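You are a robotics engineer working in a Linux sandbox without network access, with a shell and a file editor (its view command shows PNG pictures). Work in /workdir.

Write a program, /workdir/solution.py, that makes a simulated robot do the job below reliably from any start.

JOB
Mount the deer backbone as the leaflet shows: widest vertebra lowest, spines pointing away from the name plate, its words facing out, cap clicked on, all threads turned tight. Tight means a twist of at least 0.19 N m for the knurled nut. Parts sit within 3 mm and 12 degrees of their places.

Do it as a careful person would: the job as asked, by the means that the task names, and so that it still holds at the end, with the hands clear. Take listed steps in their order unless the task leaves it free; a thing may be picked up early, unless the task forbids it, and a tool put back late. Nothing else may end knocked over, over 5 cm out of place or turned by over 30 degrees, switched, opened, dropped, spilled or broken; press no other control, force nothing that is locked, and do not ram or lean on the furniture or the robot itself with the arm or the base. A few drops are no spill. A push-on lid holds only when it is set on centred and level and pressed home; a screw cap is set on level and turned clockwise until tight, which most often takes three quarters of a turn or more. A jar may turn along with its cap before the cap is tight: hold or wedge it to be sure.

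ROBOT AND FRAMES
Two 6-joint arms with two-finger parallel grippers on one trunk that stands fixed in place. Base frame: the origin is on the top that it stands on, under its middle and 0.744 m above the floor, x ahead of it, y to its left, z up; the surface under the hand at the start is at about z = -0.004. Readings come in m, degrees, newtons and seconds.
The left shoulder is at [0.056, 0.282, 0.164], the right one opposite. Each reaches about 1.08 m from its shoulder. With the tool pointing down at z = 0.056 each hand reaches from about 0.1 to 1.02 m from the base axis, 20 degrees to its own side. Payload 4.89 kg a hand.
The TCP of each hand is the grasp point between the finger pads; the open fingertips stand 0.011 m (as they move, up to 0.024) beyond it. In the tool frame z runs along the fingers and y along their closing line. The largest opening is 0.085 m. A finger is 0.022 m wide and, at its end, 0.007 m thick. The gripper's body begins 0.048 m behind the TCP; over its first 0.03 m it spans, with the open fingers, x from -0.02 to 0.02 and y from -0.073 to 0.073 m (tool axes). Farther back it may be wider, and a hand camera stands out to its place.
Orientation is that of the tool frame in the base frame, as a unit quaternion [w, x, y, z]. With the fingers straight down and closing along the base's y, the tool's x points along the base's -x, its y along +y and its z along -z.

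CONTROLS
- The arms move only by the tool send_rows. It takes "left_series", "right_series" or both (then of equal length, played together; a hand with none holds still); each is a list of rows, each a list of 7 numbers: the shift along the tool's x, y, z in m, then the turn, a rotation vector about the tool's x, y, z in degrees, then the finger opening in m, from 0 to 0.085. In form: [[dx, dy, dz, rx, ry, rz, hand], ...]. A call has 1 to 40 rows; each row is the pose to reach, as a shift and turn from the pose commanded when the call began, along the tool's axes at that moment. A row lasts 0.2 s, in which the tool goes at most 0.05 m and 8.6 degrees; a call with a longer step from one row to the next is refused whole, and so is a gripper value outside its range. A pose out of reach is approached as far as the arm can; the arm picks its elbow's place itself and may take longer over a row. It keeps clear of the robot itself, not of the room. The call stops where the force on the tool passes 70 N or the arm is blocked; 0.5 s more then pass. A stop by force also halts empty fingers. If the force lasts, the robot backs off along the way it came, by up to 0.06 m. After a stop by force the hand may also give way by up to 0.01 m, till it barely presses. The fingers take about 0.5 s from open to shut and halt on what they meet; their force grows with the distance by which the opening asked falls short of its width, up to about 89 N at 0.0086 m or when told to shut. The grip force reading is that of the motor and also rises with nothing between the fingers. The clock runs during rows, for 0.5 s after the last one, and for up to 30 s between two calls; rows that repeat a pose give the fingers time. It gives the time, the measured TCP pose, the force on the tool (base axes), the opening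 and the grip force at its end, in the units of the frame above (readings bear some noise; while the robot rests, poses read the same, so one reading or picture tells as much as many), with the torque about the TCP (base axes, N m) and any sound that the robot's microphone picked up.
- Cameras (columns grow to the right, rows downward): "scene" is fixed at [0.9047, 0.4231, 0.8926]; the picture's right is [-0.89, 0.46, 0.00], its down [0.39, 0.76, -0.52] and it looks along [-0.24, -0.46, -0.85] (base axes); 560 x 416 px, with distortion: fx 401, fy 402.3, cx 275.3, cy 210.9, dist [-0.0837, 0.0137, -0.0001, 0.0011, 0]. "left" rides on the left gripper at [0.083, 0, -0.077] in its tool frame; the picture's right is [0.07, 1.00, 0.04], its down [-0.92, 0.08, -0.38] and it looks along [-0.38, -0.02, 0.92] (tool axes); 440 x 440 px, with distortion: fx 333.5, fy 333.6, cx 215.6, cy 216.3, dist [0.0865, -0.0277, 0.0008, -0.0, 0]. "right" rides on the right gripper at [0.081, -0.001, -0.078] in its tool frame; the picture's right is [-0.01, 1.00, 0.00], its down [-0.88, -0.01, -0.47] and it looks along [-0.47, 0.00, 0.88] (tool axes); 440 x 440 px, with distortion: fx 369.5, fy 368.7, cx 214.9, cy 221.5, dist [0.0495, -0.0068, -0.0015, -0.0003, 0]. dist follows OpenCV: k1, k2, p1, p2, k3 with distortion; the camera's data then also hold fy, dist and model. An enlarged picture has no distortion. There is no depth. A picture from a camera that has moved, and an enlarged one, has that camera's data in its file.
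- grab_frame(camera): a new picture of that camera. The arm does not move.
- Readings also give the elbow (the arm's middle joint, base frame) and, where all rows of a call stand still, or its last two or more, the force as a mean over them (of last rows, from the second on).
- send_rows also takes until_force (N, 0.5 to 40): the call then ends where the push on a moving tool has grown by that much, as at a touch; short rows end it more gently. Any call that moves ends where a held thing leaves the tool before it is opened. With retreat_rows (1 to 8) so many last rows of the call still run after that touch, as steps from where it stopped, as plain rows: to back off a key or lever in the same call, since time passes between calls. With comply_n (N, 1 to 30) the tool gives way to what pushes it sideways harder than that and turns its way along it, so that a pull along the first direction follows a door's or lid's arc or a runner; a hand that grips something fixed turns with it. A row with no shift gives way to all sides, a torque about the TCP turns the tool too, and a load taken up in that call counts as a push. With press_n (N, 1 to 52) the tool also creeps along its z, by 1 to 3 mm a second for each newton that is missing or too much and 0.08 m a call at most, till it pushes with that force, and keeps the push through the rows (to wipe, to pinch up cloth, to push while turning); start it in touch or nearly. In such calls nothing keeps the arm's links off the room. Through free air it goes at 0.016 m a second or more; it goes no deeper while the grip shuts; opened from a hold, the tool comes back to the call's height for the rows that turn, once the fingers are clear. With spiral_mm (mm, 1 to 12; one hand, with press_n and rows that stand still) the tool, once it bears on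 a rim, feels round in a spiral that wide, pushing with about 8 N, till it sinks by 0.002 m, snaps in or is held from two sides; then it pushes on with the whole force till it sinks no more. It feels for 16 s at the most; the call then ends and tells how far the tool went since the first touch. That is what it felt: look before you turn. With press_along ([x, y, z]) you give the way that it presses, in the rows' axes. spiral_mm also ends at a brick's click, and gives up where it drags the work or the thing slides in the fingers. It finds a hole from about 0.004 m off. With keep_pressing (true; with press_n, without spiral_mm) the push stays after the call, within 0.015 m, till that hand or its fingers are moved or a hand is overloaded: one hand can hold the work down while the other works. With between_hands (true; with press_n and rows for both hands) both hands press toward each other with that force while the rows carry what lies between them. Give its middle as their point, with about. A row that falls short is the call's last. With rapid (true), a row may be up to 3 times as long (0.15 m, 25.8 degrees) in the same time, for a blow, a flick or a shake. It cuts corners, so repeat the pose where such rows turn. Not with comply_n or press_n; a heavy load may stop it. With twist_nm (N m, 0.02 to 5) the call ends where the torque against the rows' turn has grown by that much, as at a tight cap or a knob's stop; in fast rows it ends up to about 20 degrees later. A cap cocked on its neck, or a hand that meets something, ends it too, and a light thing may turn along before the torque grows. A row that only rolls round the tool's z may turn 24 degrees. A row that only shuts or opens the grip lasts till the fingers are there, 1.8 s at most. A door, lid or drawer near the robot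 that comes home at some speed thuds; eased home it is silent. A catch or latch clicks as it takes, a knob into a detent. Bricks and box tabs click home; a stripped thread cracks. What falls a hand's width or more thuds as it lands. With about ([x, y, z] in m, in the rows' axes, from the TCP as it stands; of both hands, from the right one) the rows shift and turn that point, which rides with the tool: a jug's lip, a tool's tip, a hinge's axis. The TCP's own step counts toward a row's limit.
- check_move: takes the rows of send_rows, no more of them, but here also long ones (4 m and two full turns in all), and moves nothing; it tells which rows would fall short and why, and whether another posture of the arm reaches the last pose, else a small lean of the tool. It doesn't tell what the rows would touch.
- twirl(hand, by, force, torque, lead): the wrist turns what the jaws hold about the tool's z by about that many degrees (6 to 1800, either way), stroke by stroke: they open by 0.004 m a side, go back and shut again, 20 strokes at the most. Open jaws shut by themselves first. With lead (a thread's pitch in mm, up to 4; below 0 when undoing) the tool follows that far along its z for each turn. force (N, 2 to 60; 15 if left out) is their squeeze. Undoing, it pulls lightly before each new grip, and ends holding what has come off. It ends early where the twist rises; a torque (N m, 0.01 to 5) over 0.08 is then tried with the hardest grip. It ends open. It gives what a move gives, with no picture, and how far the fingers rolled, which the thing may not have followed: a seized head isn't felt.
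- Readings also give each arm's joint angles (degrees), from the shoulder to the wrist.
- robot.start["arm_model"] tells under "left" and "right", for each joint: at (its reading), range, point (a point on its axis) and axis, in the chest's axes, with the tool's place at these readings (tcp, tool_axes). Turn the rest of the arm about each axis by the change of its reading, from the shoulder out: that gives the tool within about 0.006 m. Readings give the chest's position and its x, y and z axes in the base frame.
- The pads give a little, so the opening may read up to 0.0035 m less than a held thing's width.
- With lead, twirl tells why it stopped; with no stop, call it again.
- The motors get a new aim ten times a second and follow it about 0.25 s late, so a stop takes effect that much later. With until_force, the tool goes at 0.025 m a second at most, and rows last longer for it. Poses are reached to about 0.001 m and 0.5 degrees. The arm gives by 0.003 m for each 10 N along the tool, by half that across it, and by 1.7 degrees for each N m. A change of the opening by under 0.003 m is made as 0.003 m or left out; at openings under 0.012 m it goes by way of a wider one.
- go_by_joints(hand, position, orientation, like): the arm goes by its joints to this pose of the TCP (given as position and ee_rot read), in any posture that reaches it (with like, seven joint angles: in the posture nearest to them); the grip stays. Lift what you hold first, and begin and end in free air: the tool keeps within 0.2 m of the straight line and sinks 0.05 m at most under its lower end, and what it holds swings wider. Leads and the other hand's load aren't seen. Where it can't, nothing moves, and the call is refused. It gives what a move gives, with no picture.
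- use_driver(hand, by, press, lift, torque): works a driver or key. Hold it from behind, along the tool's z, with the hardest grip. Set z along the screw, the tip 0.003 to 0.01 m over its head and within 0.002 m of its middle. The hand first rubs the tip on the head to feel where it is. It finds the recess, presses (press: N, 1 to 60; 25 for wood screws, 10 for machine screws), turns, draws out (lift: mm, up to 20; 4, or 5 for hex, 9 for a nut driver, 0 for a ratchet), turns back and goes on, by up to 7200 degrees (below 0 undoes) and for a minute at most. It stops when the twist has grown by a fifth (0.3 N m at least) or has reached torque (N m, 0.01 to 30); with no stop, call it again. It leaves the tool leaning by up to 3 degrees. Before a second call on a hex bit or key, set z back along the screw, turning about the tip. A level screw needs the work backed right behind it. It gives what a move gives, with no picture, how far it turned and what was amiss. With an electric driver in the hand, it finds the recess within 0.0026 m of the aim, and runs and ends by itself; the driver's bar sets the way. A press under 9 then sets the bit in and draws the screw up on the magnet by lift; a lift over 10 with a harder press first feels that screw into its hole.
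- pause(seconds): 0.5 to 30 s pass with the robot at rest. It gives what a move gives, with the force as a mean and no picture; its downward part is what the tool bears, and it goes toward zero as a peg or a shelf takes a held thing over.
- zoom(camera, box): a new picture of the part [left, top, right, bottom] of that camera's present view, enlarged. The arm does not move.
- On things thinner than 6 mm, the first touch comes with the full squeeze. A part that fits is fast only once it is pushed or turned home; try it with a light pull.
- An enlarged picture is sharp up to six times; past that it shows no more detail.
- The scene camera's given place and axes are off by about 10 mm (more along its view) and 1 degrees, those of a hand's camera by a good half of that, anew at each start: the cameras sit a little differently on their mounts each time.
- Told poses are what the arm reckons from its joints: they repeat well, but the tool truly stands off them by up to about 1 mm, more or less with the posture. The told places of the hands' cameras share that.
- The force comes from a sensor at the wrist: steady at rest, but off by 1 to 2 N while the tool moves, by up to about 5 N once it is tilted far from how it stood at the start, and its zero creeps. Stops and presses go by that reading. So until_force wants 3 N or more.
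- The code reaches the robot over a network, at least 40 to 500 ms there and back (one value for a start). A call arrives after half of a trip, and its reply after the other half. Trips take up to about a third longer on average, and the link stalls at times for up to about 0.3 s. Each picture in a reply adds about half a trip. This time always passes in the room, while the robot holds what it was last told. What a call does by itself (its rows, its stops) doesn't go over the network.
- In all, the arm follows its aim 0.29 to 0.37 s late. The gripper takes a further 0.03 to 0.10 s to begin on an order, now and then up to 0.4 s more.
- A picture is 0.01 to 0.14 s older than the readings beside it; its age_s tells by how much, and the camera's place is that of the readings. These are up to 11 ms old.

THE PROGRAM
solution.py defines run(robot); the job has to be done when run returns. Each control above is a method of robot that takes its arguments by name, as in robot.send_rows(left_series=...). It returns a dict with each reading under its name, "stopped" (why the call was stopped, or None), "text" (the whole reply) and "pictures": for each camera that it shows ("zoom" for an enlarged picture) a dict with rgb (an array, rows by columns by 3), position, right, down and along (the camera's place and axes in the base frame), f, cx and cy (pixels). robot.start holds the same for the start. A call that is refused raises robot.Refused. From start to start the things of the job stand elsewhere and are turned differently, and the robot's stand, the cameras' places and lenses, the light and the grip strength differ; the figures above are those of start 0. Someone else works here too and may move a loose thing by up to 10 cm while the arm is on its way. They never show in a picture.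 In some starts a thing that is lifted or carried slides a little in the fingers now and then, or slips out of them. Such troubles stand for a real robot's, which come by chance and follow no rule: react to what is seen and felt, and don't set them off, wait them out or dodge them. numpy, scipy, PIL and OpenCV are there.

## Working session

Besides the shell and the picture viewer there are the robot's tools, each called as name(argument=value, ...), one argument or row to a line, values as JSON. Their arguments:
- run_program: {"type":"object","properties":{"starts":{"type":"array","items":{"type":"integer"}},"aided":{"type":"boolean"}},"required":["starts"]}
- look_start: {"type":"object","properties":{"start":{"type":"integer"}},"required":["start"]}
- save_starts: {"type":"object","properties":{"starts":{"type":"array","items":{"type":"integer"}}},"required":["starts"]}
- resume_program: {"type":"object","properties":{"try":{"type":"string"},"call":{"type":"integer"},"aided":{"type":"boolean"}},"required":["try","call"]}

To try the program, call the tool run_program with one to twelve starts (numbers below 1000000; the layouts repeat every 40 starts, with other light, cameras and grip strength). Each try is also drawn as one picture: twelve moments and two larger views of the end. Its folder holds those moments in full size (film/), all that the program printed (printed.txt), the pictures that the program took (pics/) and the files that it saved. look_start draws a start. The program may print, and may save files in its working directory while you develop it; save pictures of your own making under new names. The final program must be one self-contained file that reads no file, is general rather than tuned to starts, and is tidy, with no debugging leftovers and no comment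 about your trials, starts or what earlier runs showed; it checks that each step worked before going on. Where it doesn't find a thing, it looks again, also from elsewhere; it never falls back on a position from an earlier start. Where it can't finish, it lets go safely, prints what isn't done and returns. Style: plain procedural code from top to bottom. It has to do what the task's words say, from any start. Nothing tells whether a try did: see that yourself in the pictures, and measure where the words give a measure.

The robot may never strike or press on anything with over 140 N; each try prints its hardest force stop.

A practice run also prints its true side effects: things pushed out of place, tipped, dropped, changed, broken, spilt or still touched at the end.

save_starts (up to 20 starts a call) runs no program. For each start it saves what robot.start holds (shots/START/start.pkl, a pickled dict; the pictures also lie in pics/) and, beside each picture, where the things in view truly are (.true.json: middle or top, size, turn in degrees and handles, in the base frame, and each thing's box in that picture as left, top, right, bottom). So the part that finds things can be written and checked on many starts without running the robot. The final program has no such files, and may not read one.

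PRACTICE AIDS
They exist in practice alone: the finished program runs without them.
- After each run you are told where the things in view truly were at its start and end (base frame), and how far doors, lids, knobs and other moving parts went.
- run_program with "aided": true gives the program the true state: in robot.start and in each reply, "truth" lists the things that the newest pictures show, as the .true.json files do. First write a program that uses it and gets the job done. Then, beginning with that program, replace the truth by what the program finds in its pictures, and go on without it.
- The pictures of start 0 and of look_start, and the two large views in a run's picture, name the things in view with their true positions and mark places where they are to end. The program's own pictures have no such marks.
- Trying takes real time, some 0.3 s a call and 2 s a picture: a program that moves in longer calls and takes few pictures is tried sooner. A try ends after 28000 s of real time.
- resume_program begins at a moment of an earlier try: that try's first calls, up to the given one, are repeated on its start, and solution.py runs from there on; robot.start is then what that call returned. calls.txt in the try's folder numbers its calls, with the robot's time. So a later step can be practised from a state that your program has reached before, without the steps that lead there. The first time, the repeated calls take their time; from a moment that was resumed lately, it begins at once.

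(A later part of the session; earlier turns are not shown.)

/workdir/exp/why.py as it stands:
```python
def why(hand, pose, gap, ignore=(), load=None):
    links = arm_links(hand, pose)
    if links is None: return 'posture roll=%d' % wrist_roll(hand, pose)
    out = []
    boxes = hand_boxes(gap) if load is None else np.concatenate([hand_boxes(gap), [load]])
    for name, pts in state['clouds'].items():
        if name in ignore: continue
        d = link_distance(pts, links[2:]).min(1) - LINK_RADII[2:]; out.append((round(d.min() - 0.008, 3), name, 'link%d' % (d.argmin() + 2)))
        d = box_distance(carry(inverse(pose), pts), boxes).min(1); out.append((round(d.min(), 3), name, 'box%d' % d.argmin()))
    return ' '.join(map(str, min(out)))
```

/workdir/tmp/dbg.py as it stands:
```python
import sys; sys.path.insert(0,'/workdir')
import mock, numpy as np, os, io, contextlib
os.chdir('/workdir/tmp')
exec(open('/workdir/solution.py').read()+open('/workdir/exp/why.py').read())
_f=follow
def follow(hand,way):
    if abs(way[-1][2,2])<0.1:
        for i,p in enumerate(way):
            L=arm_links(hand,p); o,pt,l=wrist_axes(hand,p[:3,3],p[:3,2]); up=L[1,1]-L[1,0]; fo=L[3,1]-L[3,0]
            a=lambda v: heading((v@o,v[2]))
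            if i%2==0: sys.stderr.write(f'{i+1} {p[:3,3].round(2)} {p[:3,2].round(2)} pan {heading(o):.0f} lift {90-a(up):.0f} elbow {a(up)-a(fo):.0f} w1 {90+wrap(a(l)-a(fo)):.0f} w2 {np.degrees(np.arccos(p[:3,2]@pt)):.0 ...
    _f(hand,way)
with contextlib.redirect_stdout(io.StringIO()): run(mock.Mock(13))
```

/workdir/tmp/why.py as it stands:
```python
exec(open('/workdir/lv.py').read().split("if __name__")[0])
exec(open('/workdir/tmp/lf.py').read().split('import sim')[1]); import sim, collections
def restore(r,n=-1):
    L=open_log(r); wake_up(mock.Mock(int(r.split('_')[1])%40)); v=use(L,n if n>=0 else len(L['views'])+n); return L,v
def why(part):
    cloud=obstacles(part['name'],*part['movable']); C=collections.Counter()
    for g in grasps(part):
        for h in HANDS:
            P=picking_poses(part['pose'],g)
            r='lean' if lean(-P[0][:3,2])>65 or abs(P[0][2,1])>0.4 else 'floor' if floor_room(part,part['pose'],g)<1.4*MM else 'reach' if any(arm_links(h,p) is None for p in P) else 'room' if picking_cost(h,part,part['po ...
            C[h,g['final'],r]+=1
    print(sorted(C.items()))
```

```bash
cd /workdir && cp -r src old/src16 && cat sim.py && cat all.sh slow.sh build.sh ed.py && cat tmp/map.py
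```

```text
"""Offline stand-in: renders the nominal shapes, with crude grasping. Catches logic errors only."""
import sys,glob,time,pickle,os,types
import numpy as np, cv2
import mock
from scipy.spatial import ConvexHull
def load_src(extra=()):
    m=types.ModuleType('sol')
    for f in sorted(glob.glob('/workdir/src/*.py'))+list(extra): exec(compile(open(f).read(),f,'exec'),m.__dict__)
    return m
W=load_src()
shift,turn,upright,carry,inverse,EX,EY,EZ,MM=W.shift,W.turn,W.upright,W.carry,W.inverse,W.EX,W.EY,W.EZ,W.MM
KIND={'slate':'stand','loin ':'bone','cork ':'disc','name ':'plate','knurl':'nut','acorn':'cap'}
COL=dict(stand=(70,72,85),bone=(215,205,175),disc=(160,110,70),nut=(170,140,50),cap=(35,35,38),plate=(150,110,40),holder=(120,80,50),pedestal=(90,70,50),leaflet=(250,250,245),board=(60,95,80))
HULLS={}
def hulls(t):
    key=(t['kind'],t['rank'] if t['kind']=='bone' else None)
    if key not in HULLS:
        s,m=W.KINDS[t['kind']][0](*([t['rank']] if t['kind']=='bone' else []))
        HULLS[key]=([ConvexHull(x*MM) for x in s],m)
    return HULLS[key]
class Sim(mock.Mock):
    def __init__(self,s,seed=0,events=()):
        super().__init__(s); self.rng=rng=np.random.default_rng(s+100*seed); T=self.truth; self.events=list(events)
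        st=[t for t in T if 'slate' in t['name']][0]; W.state.update(scale=st['size'][2]/0.2513,board_z=st['foot_top_z'][0]); z=W.state['board_z']
        self.w=w=[]
        for t in T:
            k=KIND.get(t['name'][:5])
            if not k: continue
            th=dict(kind=k,name=k,rank=int(round((126.3-1000*t['size'][0]/W.state['scale'])/14.6)),on=False); c=np.array(t['centre'])
            if k=='stand': th['pose']=upright([c[0],c[1],z],t['yaw'])
            elif k=='cap': th['pose']=upright(c,t['yaw'])@turn(EX,-90)@shift(*-W.middle(th))
            else: th['pose']=upright(c,t['yaw'])@shift(*-W.middle(th))
            w.append(th)
            if k=='disc': w.append(dict(kind='pedestal',pose=th['pose'].copy()))
            if k=='plate': w.append(dict(kind='holder',pose=upright([c[0],c[1],z],t['yaw'])))
        b=[t for t in T if 'board' in t['name']]; l=[t for t in T if 'leaflet' in t['name']]
        if l: L=upright([*l[0]['centre'][:2],z-0.009],l[0]['yaw'])@shift(y=-0.0965)
        if b: B=upright([*b[0]['centre'][:2],z],b[0]['yaw'])
        if not b and not l:
            P=np.array([t['pose'][:2,3] for t in w],np.float32); (x,y),(a,c),yaw=cv2.minAreaRect(P); yaw=(yaw if a>c else yaw+90)%180; B=upright([x,y,z],yaw)
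        if not l: L=B@shift(-0.02,0.205,-0.009)
        elif not b: B=L@shift(0.03,-0.2,0.009)
        if s==0: L=upright([0.224,-0.165,z-0.009],105)@shift(y=-0.0965)
        if os.path.exists(f'/workdir/tmp/bl{s}.pkl'):
            B,L=pickle.load(open(f'/workdir/tmp/bl{s}.pkl','rb')); B[2,3]=z; L[2,3]=z-0.009
        w+=[dict(kind='board',pose=B),dict(kind='leaflet',pose=L)]
        self.by={t['kind']:t for t in w}; self.home=L.copy()
        self.err={h:shift(*rng.normal(0,0.004,3))@turn(rng.normal(0,0.45,3),1) for h in self.T}
        self.held={h:None for h in self.T}; self.stack=30.5*MM*W.state['scale']; self.turned=0; self.clicked=False; self.heard=None; self.F={h:0 for h in self.T}; self.Q={h:0 for h in self.T}
        self.log=[]
    def reply(self,stopped=None):
        r=super().reply(); r['stopped']=stopped
        for h in self.T: r[h+'_wrist_force']=[0,0,self.F[h]]; r[h+'_ft_torque']=[0,0,self.Q[h]]
        if self.heard: r['heard']=self.heard; self.heard=None
        return r
    def meets(self,h,rows):
        W.state['shoulder']={k:np.array([0.06,0.42*W.SIDE[k],0.164]) for k in self.T}
        other=W.arm_cloud(W.OTHER[h],self.T[W.OTHER[h]]); last=W.cloud_distance(W.arm_cloud(h,self.T[h]),other)
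        if last>0.12 and max(np.linalg.norm(r[:3])+np.linalg.norm(r[3:5])/150 for r in rows)<0.07: return None
        for i,r in enumerate(rows):
            d=W.cloud_distance(W.arm_cloud(h,self.T[h]@shift(*r[:3])@turn(r[3:6],1)),other)
            if d<0.022 and d<last-0.0005: return i
            last=d
    def check_move(self,left_series=None,right_series=None):
        i=self.meets('left' if left_series else 'right',left_series or right_series); self.checked=(left_series or right_series)[0] if i is None else None
        if i is not None: self.refusals=getattr(self,'refusals',0)+1
        return dict(text='every row is in reach' if i is None else 'would fall short',stopped=None)
    def send_rows(self,left_series=None,right_series=None,**kw):
        h='left' if left_series else 'right'; rows=left_series or right_series
        i=None if rows[0]==getattr(self,'checked',None) else self.meets(h,rows)
        if i is not None: print('  SIM arms meet'); rows[i:]=[rows[i-1] if i else [0]*6+[rows[0][6]]]
        h='left' if left_series else 'right'; rows=left_series or right_series; g0=self.gap[h]; T0=self.T[h].copy(); stopped=None; k=W.state['scale']
        super().send_rows(left_series,right_series); g=self.gap[h]; T=self.T[h]; stand=self.by['stand']['pose']
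        if 'until_force' in kw: self.t+=max(0,np.linalg.norm(T[:3,3]-T0[:3,3])/0.025-0.2*len(rows))
        self.log.append((h,[T0@shift(*r[:3])@turn(r[3:6],1) for r in rows],g,self.held[h] and self.held[h][0]))
        if self.held[h] is None and g<g0-0.002:
            for t in self.w:
                if t['kind'] in ('stand','board','holder','pedestal') or t['kind']=='cap' and t['on']: continue
                p=carry(inverse(T)@t['pose'],np.vstack([W.shape_of(t)['cloud'],*([W.line([x,y,0],[x,y,0.0314],0.0005) for x in (-.0292,.0292) for y in (-.0015,.0015)] if t['kind']=='plate' else []),*W.shape_of(t)['solids']])*W.scale_of(t)); m=(abs(p[:,0])<(0.02 if t['kind']=='leaflet' else 0.011))&(p[:,2]<W.fingertip(g))&(p[:,2]>-0.015)&(abs(p[:,1])<g0/2)
                if m.any() and np.ptp(p[m,1])+0.001>g:
                    t['pose']=T@shift(y=-(p[m,1].max()+p[m,1].min())/2)@inverse(T)@t['pose'] if not t.get('on') else t['pose']
                    self.held[h]=(t,inverse(T)@t['pose'],np.ptp(p[m,1])); break
        self.F[h]=0; self.Q[h]=0
        if self.held[h]:
            t,rel,wd=self.held[h]
            if t.get('on') and t['kind']=='nut' and self.by['cap']['on']:
                for o in self.w:
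                    if g<wd and (o.get('on') or o['kind']=='stand'): o['pose']=T@inverse(T0)@o['pose']
                if g>wd: print('  SIM stand turned to',round(W.heading(stand[:3,0])),stand[:3,3].round(4))
            elif t.get('on') and t['kind']=='nut':
                if g<wd:
                    d=rows[-1][5]; room=2900-self.turned
                    if 'twist_nm' in kw and d>room+12: self.T[h]=T0@turn(EZ,room+12); d=room+12; stopped='twist'
                    self.turned+=d; self.Q[h]=0.008*max(0,self.turned-2900); t['pose']=stand@shift(z=self.stack+0.006*max(0,1-self.turned/2900))
                    self.F[h]=max(0,(t['pose'][2,3]-(T@rel)[2,3])*8000) if self.turned>=2900 else 0
            elif not t.get('on'): t['pose']=T@rel
            if g<wd+0.001:
                self.gap[h]=max(g,wd-0.002)
                if not t.get('on') and t['kind']!='leaflet':
                    low=W.cloud_of(t,t['pose'])[:,2].min()-W.state['board_z']; loc=inverse(stand)@t['pose']
                    if t['kind']=='plate' and np.hypot(loc[0,3],loc[1,3]-W.SLOT_Y*k)<0.002: low=loc[2,3]-W.SLOT_FLOOR*k
                    if t['kind']=='cap' and np.hypot(*loc[:2,3])<0.002: low=loc[2,3]-(W.ROD_TOP-0.007)*k
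                    if 'until_force' in kw and low<0: self.T[h]=shift(z=-low)@T; t['pose']=self.T[h]@rel; stopped='touch'
                    for e in list(self.events):
                        if e[0]=='slip' and e[1]==t['kind'] and t['pose'][2,3]>0.1:
                            self.events.remove(e); self.release(t); self.held[h]=None; self.gap[h]=g; stopped='the thing left the tool'
            else: self.held[h]=None; self.release(t)
        else:
            cap=self.by['cap']
            if cap['on'] and np.linalg.norm(T[:2,3]-cap['pose'][:2,3])<0.01:
                pen=cap['pose'][2,3]+W.size(cap)[2]-(T[2,3]-(W.fingertip(0) if g<0.003 else -0.048))
                if 'until_force' in kw and pen>0.001: self.T[h]=shift(z=pen-0.001)@T; pen=0.001; stopped='touch'
                self.F[h]=max(0,pen*5000)
                if self.F[h]>30 and not self.clicked: self.clicked=True; self.heard='snap'
            for e in list(self.events):
                t=self.by[e[1]]
                if e[0]=='move' and np.linalg.norm(T[:3,3]-t['pose'][:3,3])<0.1:
                    self.events.remove(e); t['pose']=shift(*e[2])@t['pose']
        return self.reply(stopped)
    def release(self,t):
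        if t.get('on'): return
        stand=self.by['stand']['pose']; loc=inverse(stand)@t['pose']; k=W.state['scale']
        if t['kind']=='leaflet': t['pose']=upright([*t['pose'][:2,3],self.home[2,3]],W.heading(t['pose'][:3,0])); print('  SIM leaflet at',np.round(W.apart(t['pose'],self.home),3))
        elif t['kind']=='plate' and np.hypot(loc[0,3],loc[1,3]-W.SLOT_Y*k)<0.004 or np.hypot(*loc[:2,3])<0.004:
            os.environ.get('OR') or print('  SIM mounted',t['kind'],t['rank'] if t['kind']=='bone' else '',(loc[:3,3]*1000).round(1),W.turn_vector(loc).round(1),'t',round(self.t)); t['on']=True
            if t['kind'] in ('bone','disc'): t['pose']=stand@shift(z=self.stack); self.stack+=W.size(t)[2]
            if t['kind']=='nut': t['pose']=stand@shift(z=self.stack+0.006)
        else:
            R=t['pose'][:3,:3]; c=W.centre(t); z=R[:,2]*np.sign(R[2,2]); side=W.unit(EZ-R[2,2]*R[:,2])
            up={'plate':z if z[2]>0.997 else R[:,1]*np.sign(R[2,1]),'cap':side}.get(t['kind'],side if z[2]<0.2 else z)
            t['pose']=shift(*c)@turn(W.unit(np.cross(up,EZ)),W.lean(up))@shift(*-c)@t['pose']
            low=W.cloud_of(t,t['pose'])[:,2].min()-W.state['board_z']; t['pose']=shift(z=-low)@t['pose']; print('  SIM released',t['kind'],'from',round(low,4),'up',t['pose'][2,:3].round(1))
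    def zoom(self,camera,box=None):
        self.pics+=1; self.t+=0.4; p=dict(self.start['pictures'][camera]); n=p['rgb'].shape[0]
        if box is None: box=[0,0,n,n]; key=camera
        else: key='zoom'
        if min(box)<0 or max(box)>n: raise self.Refused(f'box {box}')
        m=n/(box[2]-box[0]); C=self.T[camera]@self.mount[camera]
        p.update(right=C[:3,0],down=C[:3,1],along=C[:3,2],position=C[:3,3],f=p['f']*m,cx=(p['cx']+.5-box[0])*m-.5,cy=(p['cy']+.5-box[1])*m-.5)
        im=self.render(C@self.err[camera],2*p['f'],2*p['cx']+.5,2*p['cy']+.5,2*n)
        im=cv2.GaussianBlur(cv2.resize(im,(n,n),interpolation=cv2.INTER_AREA),(0,0),0.8)
        p['rgb']=np.clip(im+self.rng.normal(0,2,im.shape),0,255).astype(np.uint8)
        return dict(pictures={key:p},stopped=None)
    def render(self,C,f,cx,cy,n):
        im=np.empty((n,n,3),np.float32); im[:]=(150,110,50); Z=np.full((n,n),9,np.float32); B=inverse(C); light=B[:3,:3]@W.unit(np.array([0.4,0.3,1]))
        u=((np.arange(n)-cx)/f).astype(np.float32); v=((np.arange(n)-cy)/f).astype(np.float32)
        def paint(polys,planes,cols):
            clipped=[]
            for P in polys:
                if P[:,2].min()<0.02:
                    Q=[]
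                    for a,b in zip(P,np.roll(P,-1,0)):
                        if a[2]>=0.02: Q.append(a)
                        if (a[2]>=0.02)!=(b[2]>=0.02): Q.append(a+(b-a)*(0.02-a[2])/(b[2]-a[2]))
                    P=np.array(Q).reshape(-1,3)
                clipped.append(P[:,:2]/P[:,2:]*f+[cx,cy])
            if not clipped: return
            A=np.vstack(clipped)
            if not len(A): return
            x0,y0=np.clip(A.min(0),0,n).astype(int); x1,y1=np.clip(A.max(0)+2,0,n).astype(int)
            if x1<=x0 or y1<=y0: return
            I=np.zeros((y1-y0,x1-x0),np.int32)
            for i,P in enumerate(clipped):
                if len(P): cv2.fillConvexPoly(I,np.round((P-[x0,y0])*16).astype(np.int32),i+1,cv2.LINE_8,4)
            r,c=np.nonzero(I); e=planes[I[r,c]-1]; i=I[r,c]-1; r+=y0; c+=x0
            z=-e[:,3]/np.minimum(e[:,0]*u[c]+e[:,1]*v[r]+e[:,2],-1e-6); ok=z<Z[r,c]
            Z[r[ok],c[ok]]=z[ok]; im[r[ok],c[ok]]=cols[i[ok]]
        for t in self.w:
            M=B@t['pose']; k=W.scale_of(t); H,marks=hulls(t); c=carry(M,W.middle(t)); R=np.linalg.norm(W.size(t))/2
            if c[2]>R and (np.abs(c[:2]/c[2]*f+[cx,cy]-n/2)>n/2+1.5*f*R/(c[2]-R)).any(): continue
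            for j,h in enumerate(H):
                N=h.equations[:,:3]@M[:3,:3].T; d=h.equations[:,3]*k-N@M[:3,3]; fr=d>1e-5; P=carry(M,h.points*k)
                col=np.array((170,130,50) if t['kind']=='stand' and j else COL[t['kind']])
                paint(P[h.simplices[fr]],np.c_[N,d][fr],col*(0.5+0.5*np.clip(N[fr]@light,0,1))[:,None])
            for j,(loop,nor,dep) in enumerate(marks+([(np.array([[u,-1.5,z0],[u+1.2,-1.5,z0],[u+1.2,-1.5,z1],[u,-1.5,z1]]),-EY,0.01) for a,z0,z1 in ((11.4,21,26),(18,12.2,16.6)) for u in np.arange(-a,a,2.4)] if t['kind']=='plate' else [])):
                N=M[:3,:3]@nor; P=carry(M,loop*MM*k); d=-N@(P[0]+N*(dep*k+0.1+0.1*(dep>0))*MM)
                col=np.array(COL[t['kind']])*(0.25 if dep else 1.4 if t['kind'] in ('plate','cap') else 0.65)
                if d>0: paint([P],np.array([[*N,d]]),col[None])
        return im
def mixed(n,events=()):
    rng=np.random.default_rng(n); K=list(range(17))+list(range(18,36 if n>=1000 else 20))
    if n>=2000: K=[k for k in list(range(17))+list(range(18,39)) if k!=31]
    a,b,c=rng.choice(K,3)
    if n>=3000: a=rng.choice([1,6,8,12,14,16,25,27,32,33,36,38])
    B,C=Sim(b),Sim(c); D=Sim(rng.choice(K)) if n>=2000 else B; m=Sim(a,events=events); F=m.by['board']['pose']; z=W.state['board_z']
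    w=[m.by['board'],m.by['leaflet']]; W.things['board']=w[0]; W.things['stand']=dict(pose=None)
    if n>=2000:
        body=np.vstack([W.balls(W.line([0,0,0],[0,0,0.06],0.03),0.056),W.balls(W.line([-0.005,0,0.1],[-0.165,0,0.8],0.02),0.025)]+[W.balls(W.line([0.06,y,0],[0.06,y,0.164],0.03),0.075) for y in (-.42,.42)]+[W.balls(W.line([0.06,y,0.164],[0.05,y,0.6],0.03),0.062) for y in (-.282,.282)])
        F0=F
        while True:
            F=w[0]['pose']=shift(*rng.normal(0,0.015,2))@F0@turn(EZ,rng.normal(0,3))
            L=F@upright([rng.normal(0.005,0.05),rng.normal(0.309,0.018),-0.009],rng.uniform(-8,8))@shift(y=-0.0965)
            if W.leaflet_room(L,body)>0.003: break
        w[1]['pose']=L; m.home=L.copy()
    def moved(src,kinds):
        out=[]
        for t in src.w:
            if t['kind'] in kinds: out.append(dict(t,pose=F@inverse(src.by['board']['pose'])@t['pose']))
        return out
    def cl(t): c=W.cloud_of(t,t['pose']); return c[c[:,2]<z+0.04]
    feet=np.vstack([W.balls(np.array([0.06,y,0])+W.rectangle(0.13,0.13,0),0.035) for y in(-.42,.42)])
    def free(t,g): return W.cloud_distance(cl(t),np.vstack([cl(o) for o in w[1:]]+[feet]))>g
    w+=moved(B,('disc','pedestal','plate','holder'))
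    st=m.by['stand']
    while True:
        st['pose']=F@upright([rng.uniform(-.03,.21),rng.uniform(-.04,.115),0],rng.uniform(0,360))
        if n>=2000: st['pose']=F@upright((inverse(D.by['board']['pose'])@D.by['stand']['pose'])[:3,3]*[1,1,0]+[*rng.normal(0,0.025,2),0],rng.uniform(0,360))
        if free(st,0.012) and W.beyond('board',st['pose'][:3,3])<-0.02: break
    w.append(st)
    for t in moved(B,('cap',))+moved(C,('nut','bone')):
        p0=t['pose'].copy(); c0=W.centre(t)
        for k in range(999):
            t['pose']=shift(*rng.normal(0,0.002*k,2))@shift(*c0)@turn(EZ,rng.uniform(0,360))@shift(*-c0)@p0
            P=W.cloud_of(t,t['pose'])[:,:3]; t['pose']=shift(z=W.ground(W.centre(t))-P[:,2].min())@t['pose']
            if free(t,0.015) and not 0<W.beyond('board', W.centre(t))<0.015 and W.beyond('board', W.centre(t))<(0.04 if t['kind']!='bone' else 0): break
        w.append(t)
    m.w=w; m.by={t['kind']:t for t in w}; print('  MIX',a,b,c,'stand',(st['pose'][:2,3]*1000).round(),round(W.heading((inverse(F)@st['pose'])[:3,0]))); return m
def oracle(S,m):
    m.render=lambda C,f,cx,cy,n: np.zeros((8,8,3),np.float32)
    S.develop=lambda v: dict(v,tones=np.zeros((440,440,3),np.float32),glare=np.zeros((440,440),bool),open=np.ones(v['rgb'].shape[:2],bool))
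    parts=[t for t in m.w if t['kind'] not in ('board','leaflet','pedestal')]
    def fit(thing,guess,views,doubt,reach=0,others=(),calibrate=(),scale_doubt=0):
        if calibrate: S.state['scale']=W.state['scale']
        F=views[0]['tool'] if S.DBG['stack'][-1]=='measure_hold' else np.eye(4)
        t=min((t for t in m.w if t['kind']==thing['kind']),key=lambda t:np.linalg.norm(t['pose'][:3,3]-(F@guess)[:3,3]))
        p=inverse(F)@t['pose']
        if thing['kind'] in ('nut','bone') and p[:3,2]@guess[:3,2]<0: return guess,np.full(len(views),0.45)
        if thing['kind'] in S.ROUND: p=W.frame(guess[:3,:3],p[:3,3])
        return (p,np.full(len(views),0.8)) if W.apart(p,guess)[0]<0.02 else (guess,np.full(len(views),0.1))
    S.fit=fit; S.matches=lambda th,g,*a:[(0.5,g[0])]
    S.find_board=S.refit_board=lambda *a: m.by['board']['pose'].copy(); S.find_leaflet=lambda *a: m.by['leaflet']['pose'].copy()
    S.unexplained=lambda v,but:[t['pose'][:3,3] for t in S.placed(*but)]
    S.spots=lambda v,known:np.array([p for p in (S.project(v,W.centre(t)*[1,1,0]) for t in parts if all(np.linalg.norm(t['pose'][:3,3]-k)>0.001 for k in known)) if (p>20).all() and (p<420).all()]).reshape(-1,2)
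    S.recognise=lambda kinds,v,px,reach=0.03:[(0.8,dict(kind=t['kind'],rank=t.get('rank',0)),t['pose'].copy()) for t in parts if t['kind'] in kinds and not t.get('on') and np.linalg.norm((S.on_level(v,px,S.state['board_z'])-W.centre(t))[:2])<reach+0.01]
if __name__=='__main__':
    os.chdir('/workdir/tmp')
    ev=eval(os.environ.get('EV','()'))
    for s in map(int,sys.argv[1:]):
        S=load_src(os.environ.get('EXP','').split()+['/workdir/exp/dbg.py']); m=(Sim if s<100 else mixed)(s,events=ev); t=time.time(); del m.start['truth']
        if os.environ.get('OR'): oracle(S,m)
        os.makedirs(f'/workdir/tmp/s{s}',exist_ok=True); os.chdir(f'/workdir/tmp/s{s}'); os.system('rm -f noway*')
        try: S.run(m)
        finally: print('START',s,'sim time',round(m.t),'calls',m.n,'ref',getattr(m,'refusals',0),'cpu',round(time.time()-t,1),'on',sum(bool(t.get('on')) for t in m.w),'leaflet',np.round(W.apart(m.by['leaflet']['pose'],m.home),3))
#!/bin/bash
# all.sh starts... : oracle mock on two cores
cd /workdir; export OMP_NUM_THREADS=1
printf '%s\n' "$@" | xargs -P2 -I{} sh -c 'OR=${OR-1} timeout 900 python sim.py {} > tmp/out{}.txt 2>&1'
for s in "$@"; do grep -v '^t ' tmp/out$s.txt | grep -v 'Not mounted: \[\]' | uniq -c | cut -c1-170; done
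#!/bin/bash
# slow.sh N: troubles and slow steps in a mock log
grep -v "^ *[0-9.]* c[0-9]* *\. \|fit " /workdir/tmp/s$1/log.txt | sed 's/grasp={[^}]*}//' | cut -c1-170 | awk '{ if ((/ cpu /&& $NF+0>'${2-12}') || /TROUBLE|move_leaflet <|move_stand|refuge None|STUCK/) print }' | head -${3-30}
#!/bin/bash
# build.sh            -> clean solution;  build.sh dbg [exp.py] -> with the development log
cd /workdir; if [ "$1" = dbg ]; then cat src/*.py $2 exp/dbg.py > solution.py; else cat src/*.py > solution.py; fi; python -m py_compile solution.py && wc -l solution.py
import glob
def rep(old,new,count=1):
    hits=[f for f in sorted(glob.glob('/workdir/src/*.py')) if old in open(f).read()]
    n=sum(open(f).read().count(old) for f in hits)
    assert n==count or (count==0 and n>0),(n,old)
    for f in hits:
        s=open(f).read(); open(f,'w').write(s.replace(old,new))
def redef(name,new):
    import re
    for f in sorted(glob.glob('/workdir/src/*.py')):
        s=open(f).read(); m=re.search(r'^def '+name+r'\(.*?(?=\n\n\n|\n?\Z)',s,re.S|re.M)
        if m:
            new=new.strip('\n'); open(f,'w').write(s[:m.start()]+new+s[m.end()+(0 if new else 3):]); return
    raise KeyError(name)
exec(open('/workdir/tmp/lf.py').read())
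import io,contextlib,sys
def setup(s):
    with contextlib.redirect_stdout(io.StringIO()): m=(sim.Sim if s<100 else sim.mixed)(s)
    wake_up(m); state['scale']=sim.W.state['scale']; state['board_z']=sim.W.state['board_z']; state['stand_z']={h:state['board_z'] for h in HANDS}
    for t in m.w:
        if t['kind'] in ('board','leaflet'): things[t['kind']]['pose']=t['pose'].copy()
    note([(1,dict(kind=t['kind'],rank=t.get('rank',0)),t['pose'].copy()) for t in m.w if t['kind'] not in ('board','leaflet','pedestal')])
    things['leaflet'].update(home=things['leaflet']['pose'],trail=[things['leaflet']['pose']]); return m
if __name__=='__main__':
  WP=list(itertools.product((0,25,-20,-45,-70,-95),(0.55,0.22)))
  for s in map(int,sys.argv[1:]):
    setup(s); B=things['board']['pose']; L=things['leaflet']; home=L['pose']; x0=(inverse(B)@home)[0,3]; rest=obstacles('leaflet'); print('layout',s)
    for x in [None]+list(np.arange(x0,-0.42,-0.05)):
        pose=home if x is None else B@shift(x,size(things['board'])[1]/2+0.008,home[2,3]-B[2,3])
        scene=np.vstack([rest,cloud_of(L,pose)]); out=[]
        free=[sw for sw in range(0,100,10) if clearance('right',waiting_pose('right',sw,0.5),0.085,scene)<-0.002]
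        for hand in HANDS:
            txt=''
            for gx in (0.19,0.12,0.06,0,-0.06,-0.12,-0.19):
                for tilt in (-60,-40,-20,0,20,40,60):
                    c='.'
                    for az in (0,180):
                        g=pose@shift(gx,0.15,0.263)@turn(EX,-30)@hand_down((0,0,0),az,tilt if az==0 else -tilt)@shift(z=0.004)
                        P=[g,g@shift(z=-0.05)]
                        if all(clearance(hand,p,0.04,scene)>0.004 for p in P):
                            c='w' if c=='.' else c
                            come=np.vstack([arm_cloud(hand,p) for p in P])
                            if hand=='right': c='#'; break
                            ok=[k for k,(sw,h) in enumerate(WP) if cloud_distance(arm_cloud('right',waiting_pose('right',sw,h)),come)>0.04 and clearance('right',waiting_pose('right',sw,h),0.085,scene)>-0.004]
                            if ok: c='0123456789ab'[ok[0]]; break
                    txt+=c
                txt+=' '
            out.append(txt)
        print('home ' if x is None else f'{x:5.2f}',f'{leaflet_room(pose,rest)*1000:3.0f}',out[0],'|',out[1],free[:1]+free[-1:])
```

```bash
cd /workdir && cat tmp/batch1.txt; for n in 2001 2002 2003 2004 2005 2006 2007 2008 2009 2010 2011 2012; do echo "== $n: $(tail -n 4 tmp/out$n.txt | cut -c1-220)"; done; cat exp/dbg.py
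```

```text
== 2001:   SIM released plate from 0.0 up [0. 0. 1.]
The backbone is mounted.
t 928.9000000000002 calls 650 views 185 cpu 57
START 2001 sim time 929 calls 362 ref 0 cpu 57.8 on 14 leaflet [0. 0.]
== 2002: 
== 2003:   SIM leaflet at [0. 0.]
The backbone is mounted.
t 975.2500000000002 calls 677 views 183 cpu 75
START 2003 sim time 975 calls 383 ref 0 cpu 75.5 on 14 leaflet [0. 0.]
== 2004: Trouble: the hand cannot get over the vertebra 1
Not done: the vertebra 1 is not mounted; the cork disc 1 is not mounted; the vertebra 2 is not mounted; the cork disc 2 is not mounted; the vertebra 3 is not mounted; the cork disc 3 is not mounted; the vertebra 4 is not
t 84.55000000000004 calls 82 views 43 cpu 88
START 2004 sim time 85 calls 21 ref 0 cpu 87.8 on 0 leaflet [0. 0.]
== 2005:     cap=self.by['cap']
KeyError: 'cap'
t 0.0 calls 1 views 0 cpu 1
START 2005 sim time 4 calls 1 ref 0 cpu 0.0 on 0 leaflet [0. 0.]
== 2006:   MIX 5 34 24 stand [402. 114.] -125
The backbone is mounted.
t 868.1000000000007 calls 618 views 181 cpu 42
START 2006 sim time 868 calls 342 ref 0 cpu 41.2 on 14 leaflet [0. 0.]
== 2007:   SIM leaflet at [0.   0.04]
The backbone is mounted.
t 901.550000000001 calls 660 views 191 cpu 63
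START 2007 sim time 902 calls 361 ref 6 cpu 62.6 on 14 leaflet [0.   0.04]
== 2008:   SIM leaflet at [0.   0.01]
The backbone is mounted.
t 946.9000000000002 calls 679 views 186 cpu 60
START 2008 sim time 947 calls 378 ref 3 cpu 59.7 on 14 leaflet [0.   0.01]
== 2009:   MIX 35 7 14 stand [ 570. -210.] 156
The backbone is mounted.
t 835.0000000000007 calls 602 views 179 cpu 65
START 2009 sim time 835 calls 328 ref 6 cpu 64.6 on 14 leaflet [0. 0.]
== 2010:   MIX 29 9 29 stand [ 435. -201.] 75
The backbone is mounted.
t 812.4500000000007 calls 598 views 181 cpu 46
START 2010 sim time 812 calls 323 ref 6 cpu 49.1 on 14 leaflet [0. 0.]
== 2011:   SIM released bone from 0.0 up [ 0. -0.  1.]
The backbone is mounted.
t 846.6500000000003 calls 617 views 185 cpu 69
START 2011 sim time 847 calls 335 ref 12 cpu 80.0 on 14 leaflet [0. 0.]
== 2012: 


# ---------------------------------------------------------------- development log
import pickle, time, traceback
np.set_printoptions(precision=2, suppress=True, linewidth=200)
DBG = {'views': [], 'lines': [], 't': 0.0, 'truth': None, 'depth': 0, 'stack': [], 'calls': 0, 'fits': []}


def say(*a):
    DBG['lines'].append(f"{DBG['t']:7.1f} c{DBG['calls']:<4d}" + '  ' * DBG['depth'] + ' '.join(map(str, a)))
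    with open('log.txt', 'a') as f:
        f.write(DBG['lines'][-1] + '\n')


def brief(x):
    if isinstance(x, np.ndarray) and x.shape == (4, 4):
        return f'<{x[0,3]*1000:.1f} {x[1,3]*1000:.1f} {x[2,3]*1000:.1f} y{heading(x[:3,0]):.1f} l{lean(x[:3,2]):.1f}>'
    if isinstance(x, dict):
        if 'rgb' in x: return f"view{x.get('n')}"
        if 'kind' in x: return x.get('name') or f"{x['kind']}{x['rank']}"
        return '{' + ' '.join(f'{k}={brief(v)}' for k, v in x.items() if k != 'poses') + '}'
    if isinstance(x, (list, tuple)): return '[' + ' '.join(brief(v) for v in x[:4]) + (' ..]' if len(x) > 4 else ']')
    if isinstance(x, (float, np.floating)): return f'{x:.4f}'
    if isinstance(x, np.ndarray): return str(x.round(4).tolist()) if x.size < 20 else f'array{x.shape}'
    return str(x)


def lean_things():
    return {n: {**{k: v for k, v in t.items() if k != 'grasps'}, 'failed': list(t.get('failed', []))} for n, t in things.items()}


_call = call
def call(name, **a):
    DBG['calls'] += 1
    r = _call(name, **a)
    if r.get('truth') and r.get('pictures'): DBG['truth'] = r['truth']
    DBG['t'] = r.get('t', DBG['t'])
    if name == 'check_move' and 'fall short' in r['text']: say('CHECK', r['text'][:200])
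    if name == 'send_rows':
        h = 'left' if 'left_series' in a else 'right'
        say('.', h[0], len(a[h + '_series']), {k: v for k, v in a.items() if 'series' not in k} or '', brief(tool(h)), f"g{state['gap'][h]*1000:.1f}/{opening(h)*1000:.1f}",
            'G', r[h + '_grip_force'], 'F', r[h + '_wrist_force'], 'Q', r[h + '_ft_torque'][2], r.get('heard') or '', (r['stopped'] or '')[:70], f"other {r[OTHER[h] + '_wrist_force']}" if np.abs(r[OTHER[h] + '_wrist_force']).max() > 6 else '',
            {k: v for k, v in r.items() if not k.startswith(('left_', 'right_', 'chest', 'stopped')) and 'joints allow' not in k and k not in ('t', 'text', 'pictures', 'truth', 'heard')} or '')
    return r


_take = take
def take(*a, **k):
    v = _take(*a, **k)
    v['n'] = len(DBG['views'])
    keep = {key: v[key] for key in ('hand', 'f', 'told', 'centre', 'tool', 'gap', 'n')}
    keep.update(png=cv2.imencode('.png', v['rgb'])[1], tag='/'.join(DBG['stack'][-2:]), truth=DBG['truth'], t=DBG['t'], scale=state['scale'],
                correction=dict(state['correction']), board_z=state['board_z'], stand_z=dict(state['stand_z']),
                things=lean_things())
    DBG['views'].append(keep)
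    return v


_fit = fit
def fit(thing, guess, views, doubt, reach=0.0, others=(), *a, **k):
    r = _fit(thing, guess, views, doubt, reach, others, *a, **k)
    if not {'recognise', 'find_leaflet'} & set(DBG['stack']):
        say('fit', brief(thing), [v['n'] for v in views], brief(guess), '->', brief(r[0]), r[1].round(2))
        DBG['fits'].append(dict(thing={'kind': thing['kind'], 'rank': thing['rank']}, guess=guess, pose=r[0], support=r[1], views=[v['n'] for v in views], by=DBG['stack'][-1],
                                doubt=doubt, reach=reach, others=[({'kind': t['kind'], 'rank': t['rank']}, p) for t, p in others]))
    return r


_search = search
def search(*names):
    if DBG.get(names, 0) >= 2: raise Trouble('given up')
    try:
        return _search(*names)
    except Trouble as e:
        DBG[names] = DBG.get(names, 0) + ('not found' in str(e))
        raise


_go = go
def go(hand, goal, *a):
    DBG['go'] = (hand, goal, *a)
    r = _go(hand, goal, *a)
    DBG['nogo'] = 0 if r else DBG.get('nogo', 0) + 1
    if DBG['nogo'] == 8:
        say('STUCK', hand, brief(goal))
        pickle.dump((DBG.get('go'), {k: v for k, v in state.items() if k not in ('robot', 'lens')}, lean_things()), open(f"noway{DBG['calls']}.pkl", 'wb'))
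    return r


def traced(name):
    inner = globals()[name]
    def outer(*a, **k):
        say(name, *map(brief, a)); DBG['depth'] += 1; DBG['stack'].append(name); cpu = time.process_time()
        try:
            r = inner(*a, **k)
            say('=', name, brief(r), f'cpu {time.process_time() - cpu:.1f}')
            return r
        except Trouble as e:
            say('TROUBLE', e)
            if not hasattr(e, 'kept') and any(w in str(e) for w in ('free way', 'no hand', 'cannot get', 'no room')):
                e.kept = True
                pickle.dump((DBG.get('go'), {k: v for k, v in state.items() if k not in ('robot', 'lens')}, lean_things()), open(f"noway{DBG['calls']}.pkl", 'wb'))
            raise
        finally:
            DBG['depth'] -= 1; DBG['stack'].pop()
    globals()[name] = outer


for _n in '''overview find_board find_leaflet search scan recognise calibrate survey refit_board make_plan moving_plan measure_leaflet move_leaflet leaflet_refuge look_closely
    measure_hold pick_up set_down set_aside measure_stand measure_nut line_up insert check_seat try_mounting hover_over_rod steadying_poses steady_stand turn_nut bear_down tighten_nut click_cap press_on press_plate
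    thread is_seated better_stand move_stand put_leaflet_back finish stand_back'''.split():
    if _n in globals(): traced(_n)

_run = run
def run(robot):
    open('log.txt', 'w').close()
    try:
        _run(robot)
    except Exception:
        print('\n'.join(l for l in traceback.format_exc().split('\n') if l.strip(' ~^') and 'outer' not in l and 'inner' not in l)[-700:])
    finally:
        fixed = {k: state[k] for k in ('shoulder', 'mount')}
        fixed['lens'] = {h: {k: (np.zeros_like(x) if k == 'rgb' else x) for k, x in p.items() if k in ('rgb', 'f', 'cx', 'cy', 'dist')} for h, p in state['lens'].items()}
        pickle.dump(dict({k: DBG[k] for k in ('views', 'fits')}, fixed=fixed, things=lean_things()), open('log.pkl', 'wb'))
        print('t', DBG['t'], 'calls', DBG['calls'], 'views', len(DBG['views']), 'cpu', round(time.process_time()))
```

```bash
cd /workdir && pkill xargs; pkill -f sim.py; ./slow.sh 2004 3 30; head -5 tmp/out2004.txt; cat tmp/lf.py; cat src/d_look.py
```

```text
   69.2 c72      = leaflet_refuge None cpu 8.8
   69.2 c72    = try_mounting None cpu 8.9
   69.2 c72        = moving_plan {cost=13.3417 hand=left  rest=<670.2 -145.8 7.0 y180.0 l0.0>} cpu 5.0
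   69.2 c72      = make_plan {cost=13.3417 hand=left  rest=<670.2 -145.8 7.0 y180.0 l0.0>} cpu 5.1
   69.2 c72      TROUBLE the hand cannot get over the vertebra 1
   69.2 c72    TROUBLE the hand cannot get over the vertebra 1
   69.2 c72        = moving_plan {cost=13.3417 hand=left  rest=<670.2 -145.8 7.0 y180.0 l0.0>} cpu 5.1
   69.2 c72      = make_plan {cost=13.3417 hand=left  rest=<670.2 -145.8 7.0 y180.0 l0.0>} cpu 5.2
   69.2 c72      TROUBLE the hand cannot get over the vertebra 1
   69.2 c72    TROUBLE the hand cannot get over the vertebra 1
   69.2 c72        = moving_plan {cost=13.3417 hand=left  rest=<670.2 -145.8 7.0 y180.0 l0.0>} cpu 5.2
   69.2 c72      = make_plan {cost=13.3417 hand=left  rest=<670.2 -145.8 7.0 y180.0 l0.0>} cpu 5.3
   69.2 c72      TROUBLE the hand cannot get over the vertebra 1
   69.2 c72    TROUBLE the hand cannot get over the vertebra 1
   69.2 c72        = moving_plan {cost=13.3417 hand=left  rest=<670.2 -145.8 7.0 y180.0 l0.0>} cpu 5.2
   69.2 c72      = make_plan {cost=13.3417 hand=left  rest=<670.2 -145.8 7.0 y180.0 l0.0>} cpu 5.3
   69.2 c72      TROUBLE the hand cannot get over the vertebra 1
   69.2 c72    TROUBLE the hand cannot get over the vertebra 1
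   69.2 c72        = moving_plan {cost=13.3417 hand=left  rest=<670.2 -145.8 7.0 y180.0 l0.0>} cpu 5.2
   69.2 c72      = make_plan {cost=13.3417 hand=left  rest=<670.2 -145.8 7.0 y180.0 l0.0>} cpu 5.3
   69.2 c72      TROUBLE the hand cannot get over the vertebra 1
   69.2 c72    TROUBLE the hand cannot get over the vertebra 1
   69.2 c72        = moving_plan {cost=13.3417 hand=left  rest=<670.2 -145.8 7.0 y180.0 l0.0>} cpu 5.2
   69.2 c72      = make_plan {cost=13.3417 hand=left  rest=<670.2 -145.8 7.0 y180.0 l0.0>} cpu 5.3
   69.2 c72      TROUBLE the hand cannot get over the vertebra 1
   69.2 c72    TROUBLE the hand cannot get over the vertebra 1
   69.2 c72        = moving_plan {cost=13.3417 hand=left  rest=<670.2 -145.8 7.0 y180.0 l0.0>} cpu 5.2
   69.2 c72      = make_plan {cost=13.3417 hand=left  rest=<670.2 -145.8 7.0 y180.0 l0.0>} cpu 5.3
   69.2 c72      TROUBLE the hand cannot get over the vertebra 1
   69.2 c72    TROUBLE the hand cannot get over the vertebra 1
  MIX 27 24 19 stand [502. -42.] -21
Trouble: the hand cannot get over the vertebra 1
Trouble: the hand cannot get over the vertebra 1
Trouble: the hand cannot get over the vertebra 1
Trouble: the hand cannot get over the vertebra 1
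exec(open('/workdir/dev.py').read())
import sim
def setup(s):
    m=sim.Sim(s); wake_up(m); state['scale']=sim.W.state['scale']; state['board_z']=sim.W.state['board_z']; state['stand_z']={h:state['board_z'] for h in HANDS}
    for t in m.w:
        if t['kind'] in ('board','leaflet'): things[t['kind']]['pose']=t['pose'].copy()
    note([(1,dict(kind=t['kind'],rank=t.get('rank',0)),t['pose'].copy()) for t in m.w if t['kind'] not in ('board','leaflet','pedestal')])
    things['leaflet']['home']=things['leaflet']['pose']; return m
def top(arms=(),extra=(),label=''):
    im=np.full((420,560,3),255,np.uint8); px=lambda p:(int(280-p[1]*400),int(380-p[0]*400))
    b=things['board']; cv2.polylines(im,[np.array([px(p) for p in carry(b['pose'],rectangle(*size(b)[:2],0))])],True,(0,150,0))
    for p in obstacles(): cv2.circle(im,px(p),int(p[3]*400),(int(min(255,p[2]*900)),0,0) if p[3]==0 and p[2]>0 else (150,150,150),-1)
    for c in extra:
        for p in c: cv2.circle(im,px(p),1,(255,0,255),-1)
    for h,pose in arms:
        for p in arm_cloud(h,pose): cv2.circle(im,px(p),int(p[3]*400),(0,100,255) if p[2]-p[3]<0.27 else (190,220,255),1)
    return (label,im)
# ---------------------------------------------------------------- taking pictures

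def told_camera(picture):
    axes = np.column_stack([picture['right'], picture['down'], picture['along']])
    return frame(Rotation.from_matrix(axes).as_matrix(), picture['position'])


def camera(view):
    return view['told'] @ state['correction'][view['hand']]


def camera_now(hand):
    return tool(hand) @ state['mount'][hand] @ state['correction'][hand]


def project(view, points, pose=None):
    local = carry(inverse(camera(view) if pose is None else pose), points)
    return view['centre'] + view['f'] * local[..., :2] / np.maximum(local[..., 2:], 1e-3)


def take(hand, point=None, radius=None):
    """An undistorted picture of a ball round the point, or of all that the hand's camera sees."""
    lens = state['lens'][hand]
    rows, columns = lens['rgb'].shape[:2]
    box = [0, 0, columns, rows]
    if point is not None:
        local = carry(inverse(camera_now(hand)), point)
        ray = local[:2] / local[2]
        pixel = np.array([lens['cx'], lens['cy']]) + lens['f'] * ray * (1 + lens['dist'][0] * ray @ ray)
        half = np.clip(lens['f'] * radius / local[2], rows / 12, rows / 2)
        pixel = np.clip(pixel, half, [columns - half, rows - half])
        box = [int(round(value)) for value in (*(pixel - half), *(pixel + half))]
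    picture = call('zoom', camera=hand, box=box)['pictures']['zoom']
    return develop({'hand': hand, 'rgb': np.asarray(picture['rgb'], np.uint8), 'f': picture['f'],
                    'told': told_camera(picture), 'centre': np.array([picture['cx'], picture['cy']]),
                    'tool': tool(hand), 'gap': opening(hand)})


def paint(mask, view, points, value):
    """Set the mask to this value where the view shows the hull of the points."""
    cv2.fillConvexPoly(mask, cv2.convexHull(np.clip(project(view, points), -9999, 9999).astype(np.int32)), value)


def develop(view):
    """Add the picture's tones, with its colours stressed, and the masks of what the gripper leaves open and of glare."""
    rgb = view['rgb'].astype(np.float32)
    view['tones'] = 255 * (rgb / 255) ** 0.75 @ np.float32([[0.4, 1.0, 0.4], [0.5, -1.0, 0.4], [0.3, 0, -0.8]])
    mask = np.ones(rgb.shape[:2], np.uint8)
    for box in hand_boxes(min(view['gap'], WIDE_OPEN))[[0, 1, 2, 4, 5, 6]]:
        paint(mask, view, carry(view['tool'], box_corners([box])), 0)
    view.update(open=mask > 0, glare=cv2.erode(view['rgb'].min(2), np.ones((3, 3))) > 243, cache={})
    return view


def vivid(view):
    """The view with its colours stressed still more: the black cap may be just as dark as the green board."""
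    if 'vivid' not in view['cache']:
        view['cache']['vivid'] = dict(view, tones=view['tones'] * np.float32([1, 5, 2]), cache={})
    return view['cache']['vivid']


def ivory(view):
    """The view with less heed given to the edges that lie away from anything of a bone's colour."""
    if 'ivory' not in view['cache']:
        red, green, blue = cv2.GaussianBlur(view['rgb'].astype(np.float32), (0, 0), 2).transpose(2, 0, 1)
        mask = ndimage.minimum_filter((red > 90) & (green < 1.08 * red) & (blue > 0.6 * red), 7)
        view['cache']['ivory'] = dict(view, heed=np.float32(0.5 + 0.5 * ndimage.maximum_filter(mask, 25)), cache={})
    return view['cache']['ivory']


def eye_at(point, distance, slant, azimuth):
    """The place at this distance from the point, this many degrees off straight above it."""
    return point + carry(turn(EZ, azimuth) @ turn(EY, slant), distance * EZ)


def viewpoint(hand, eye, azimuth, tilt):
    """The tool pose that puts the camera at the eye."""
    attitude = hand_down((0, 0, 0), azimuth, tilt)
    return shift(*(eye - (attitude @ state['mount'][hand] @ state['correction'][hand])[:3, 3])) @ attitude


def hidden_share(point, eye, cloud):
    """How much of what lies close round the point is hidden from the eye by the taller things of the cloud."""
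    tall = cloud[cloud[:, 2] > point[2] + 0.03]
    rays = np.array([[eye, point + offset] for offset in (np.zeros(3), *ring(0.025, 0, 8))])
    return np.mean((link_distance(tall[:, :3], rays) - tall[:, 3]).min(1) < 4 * MM)


def look(hand, point, radius, distance, slants=(0, 15, 30), azimuths=range(0, 360, 20), most_hidden=1.0):
    """Bring the camera over the point and take a picture; None if the arm cannot get there."""
    cloud = obstacles()
    for slant, tilt in itertools.product(slants, (22, 12)):
        eyes = {azimuth: eye_at(point, distance, slant, azimuth) for azimuth in azimuths}
        poses = [viewpoint(hand, eye, azimuth, tilt - slant) for azimuth, eye in eyes.items()
                 if hidden_share(point, eye, cloud) <= most_hidden]
        poses.sort(key=lambda pose: effort(hand, pose) + abs(wrist_roll(hand, pose)) / 90)
        if travel(hand, poses, 0.012):
            return take(hand, point if radius else None, radius)
    return None
```

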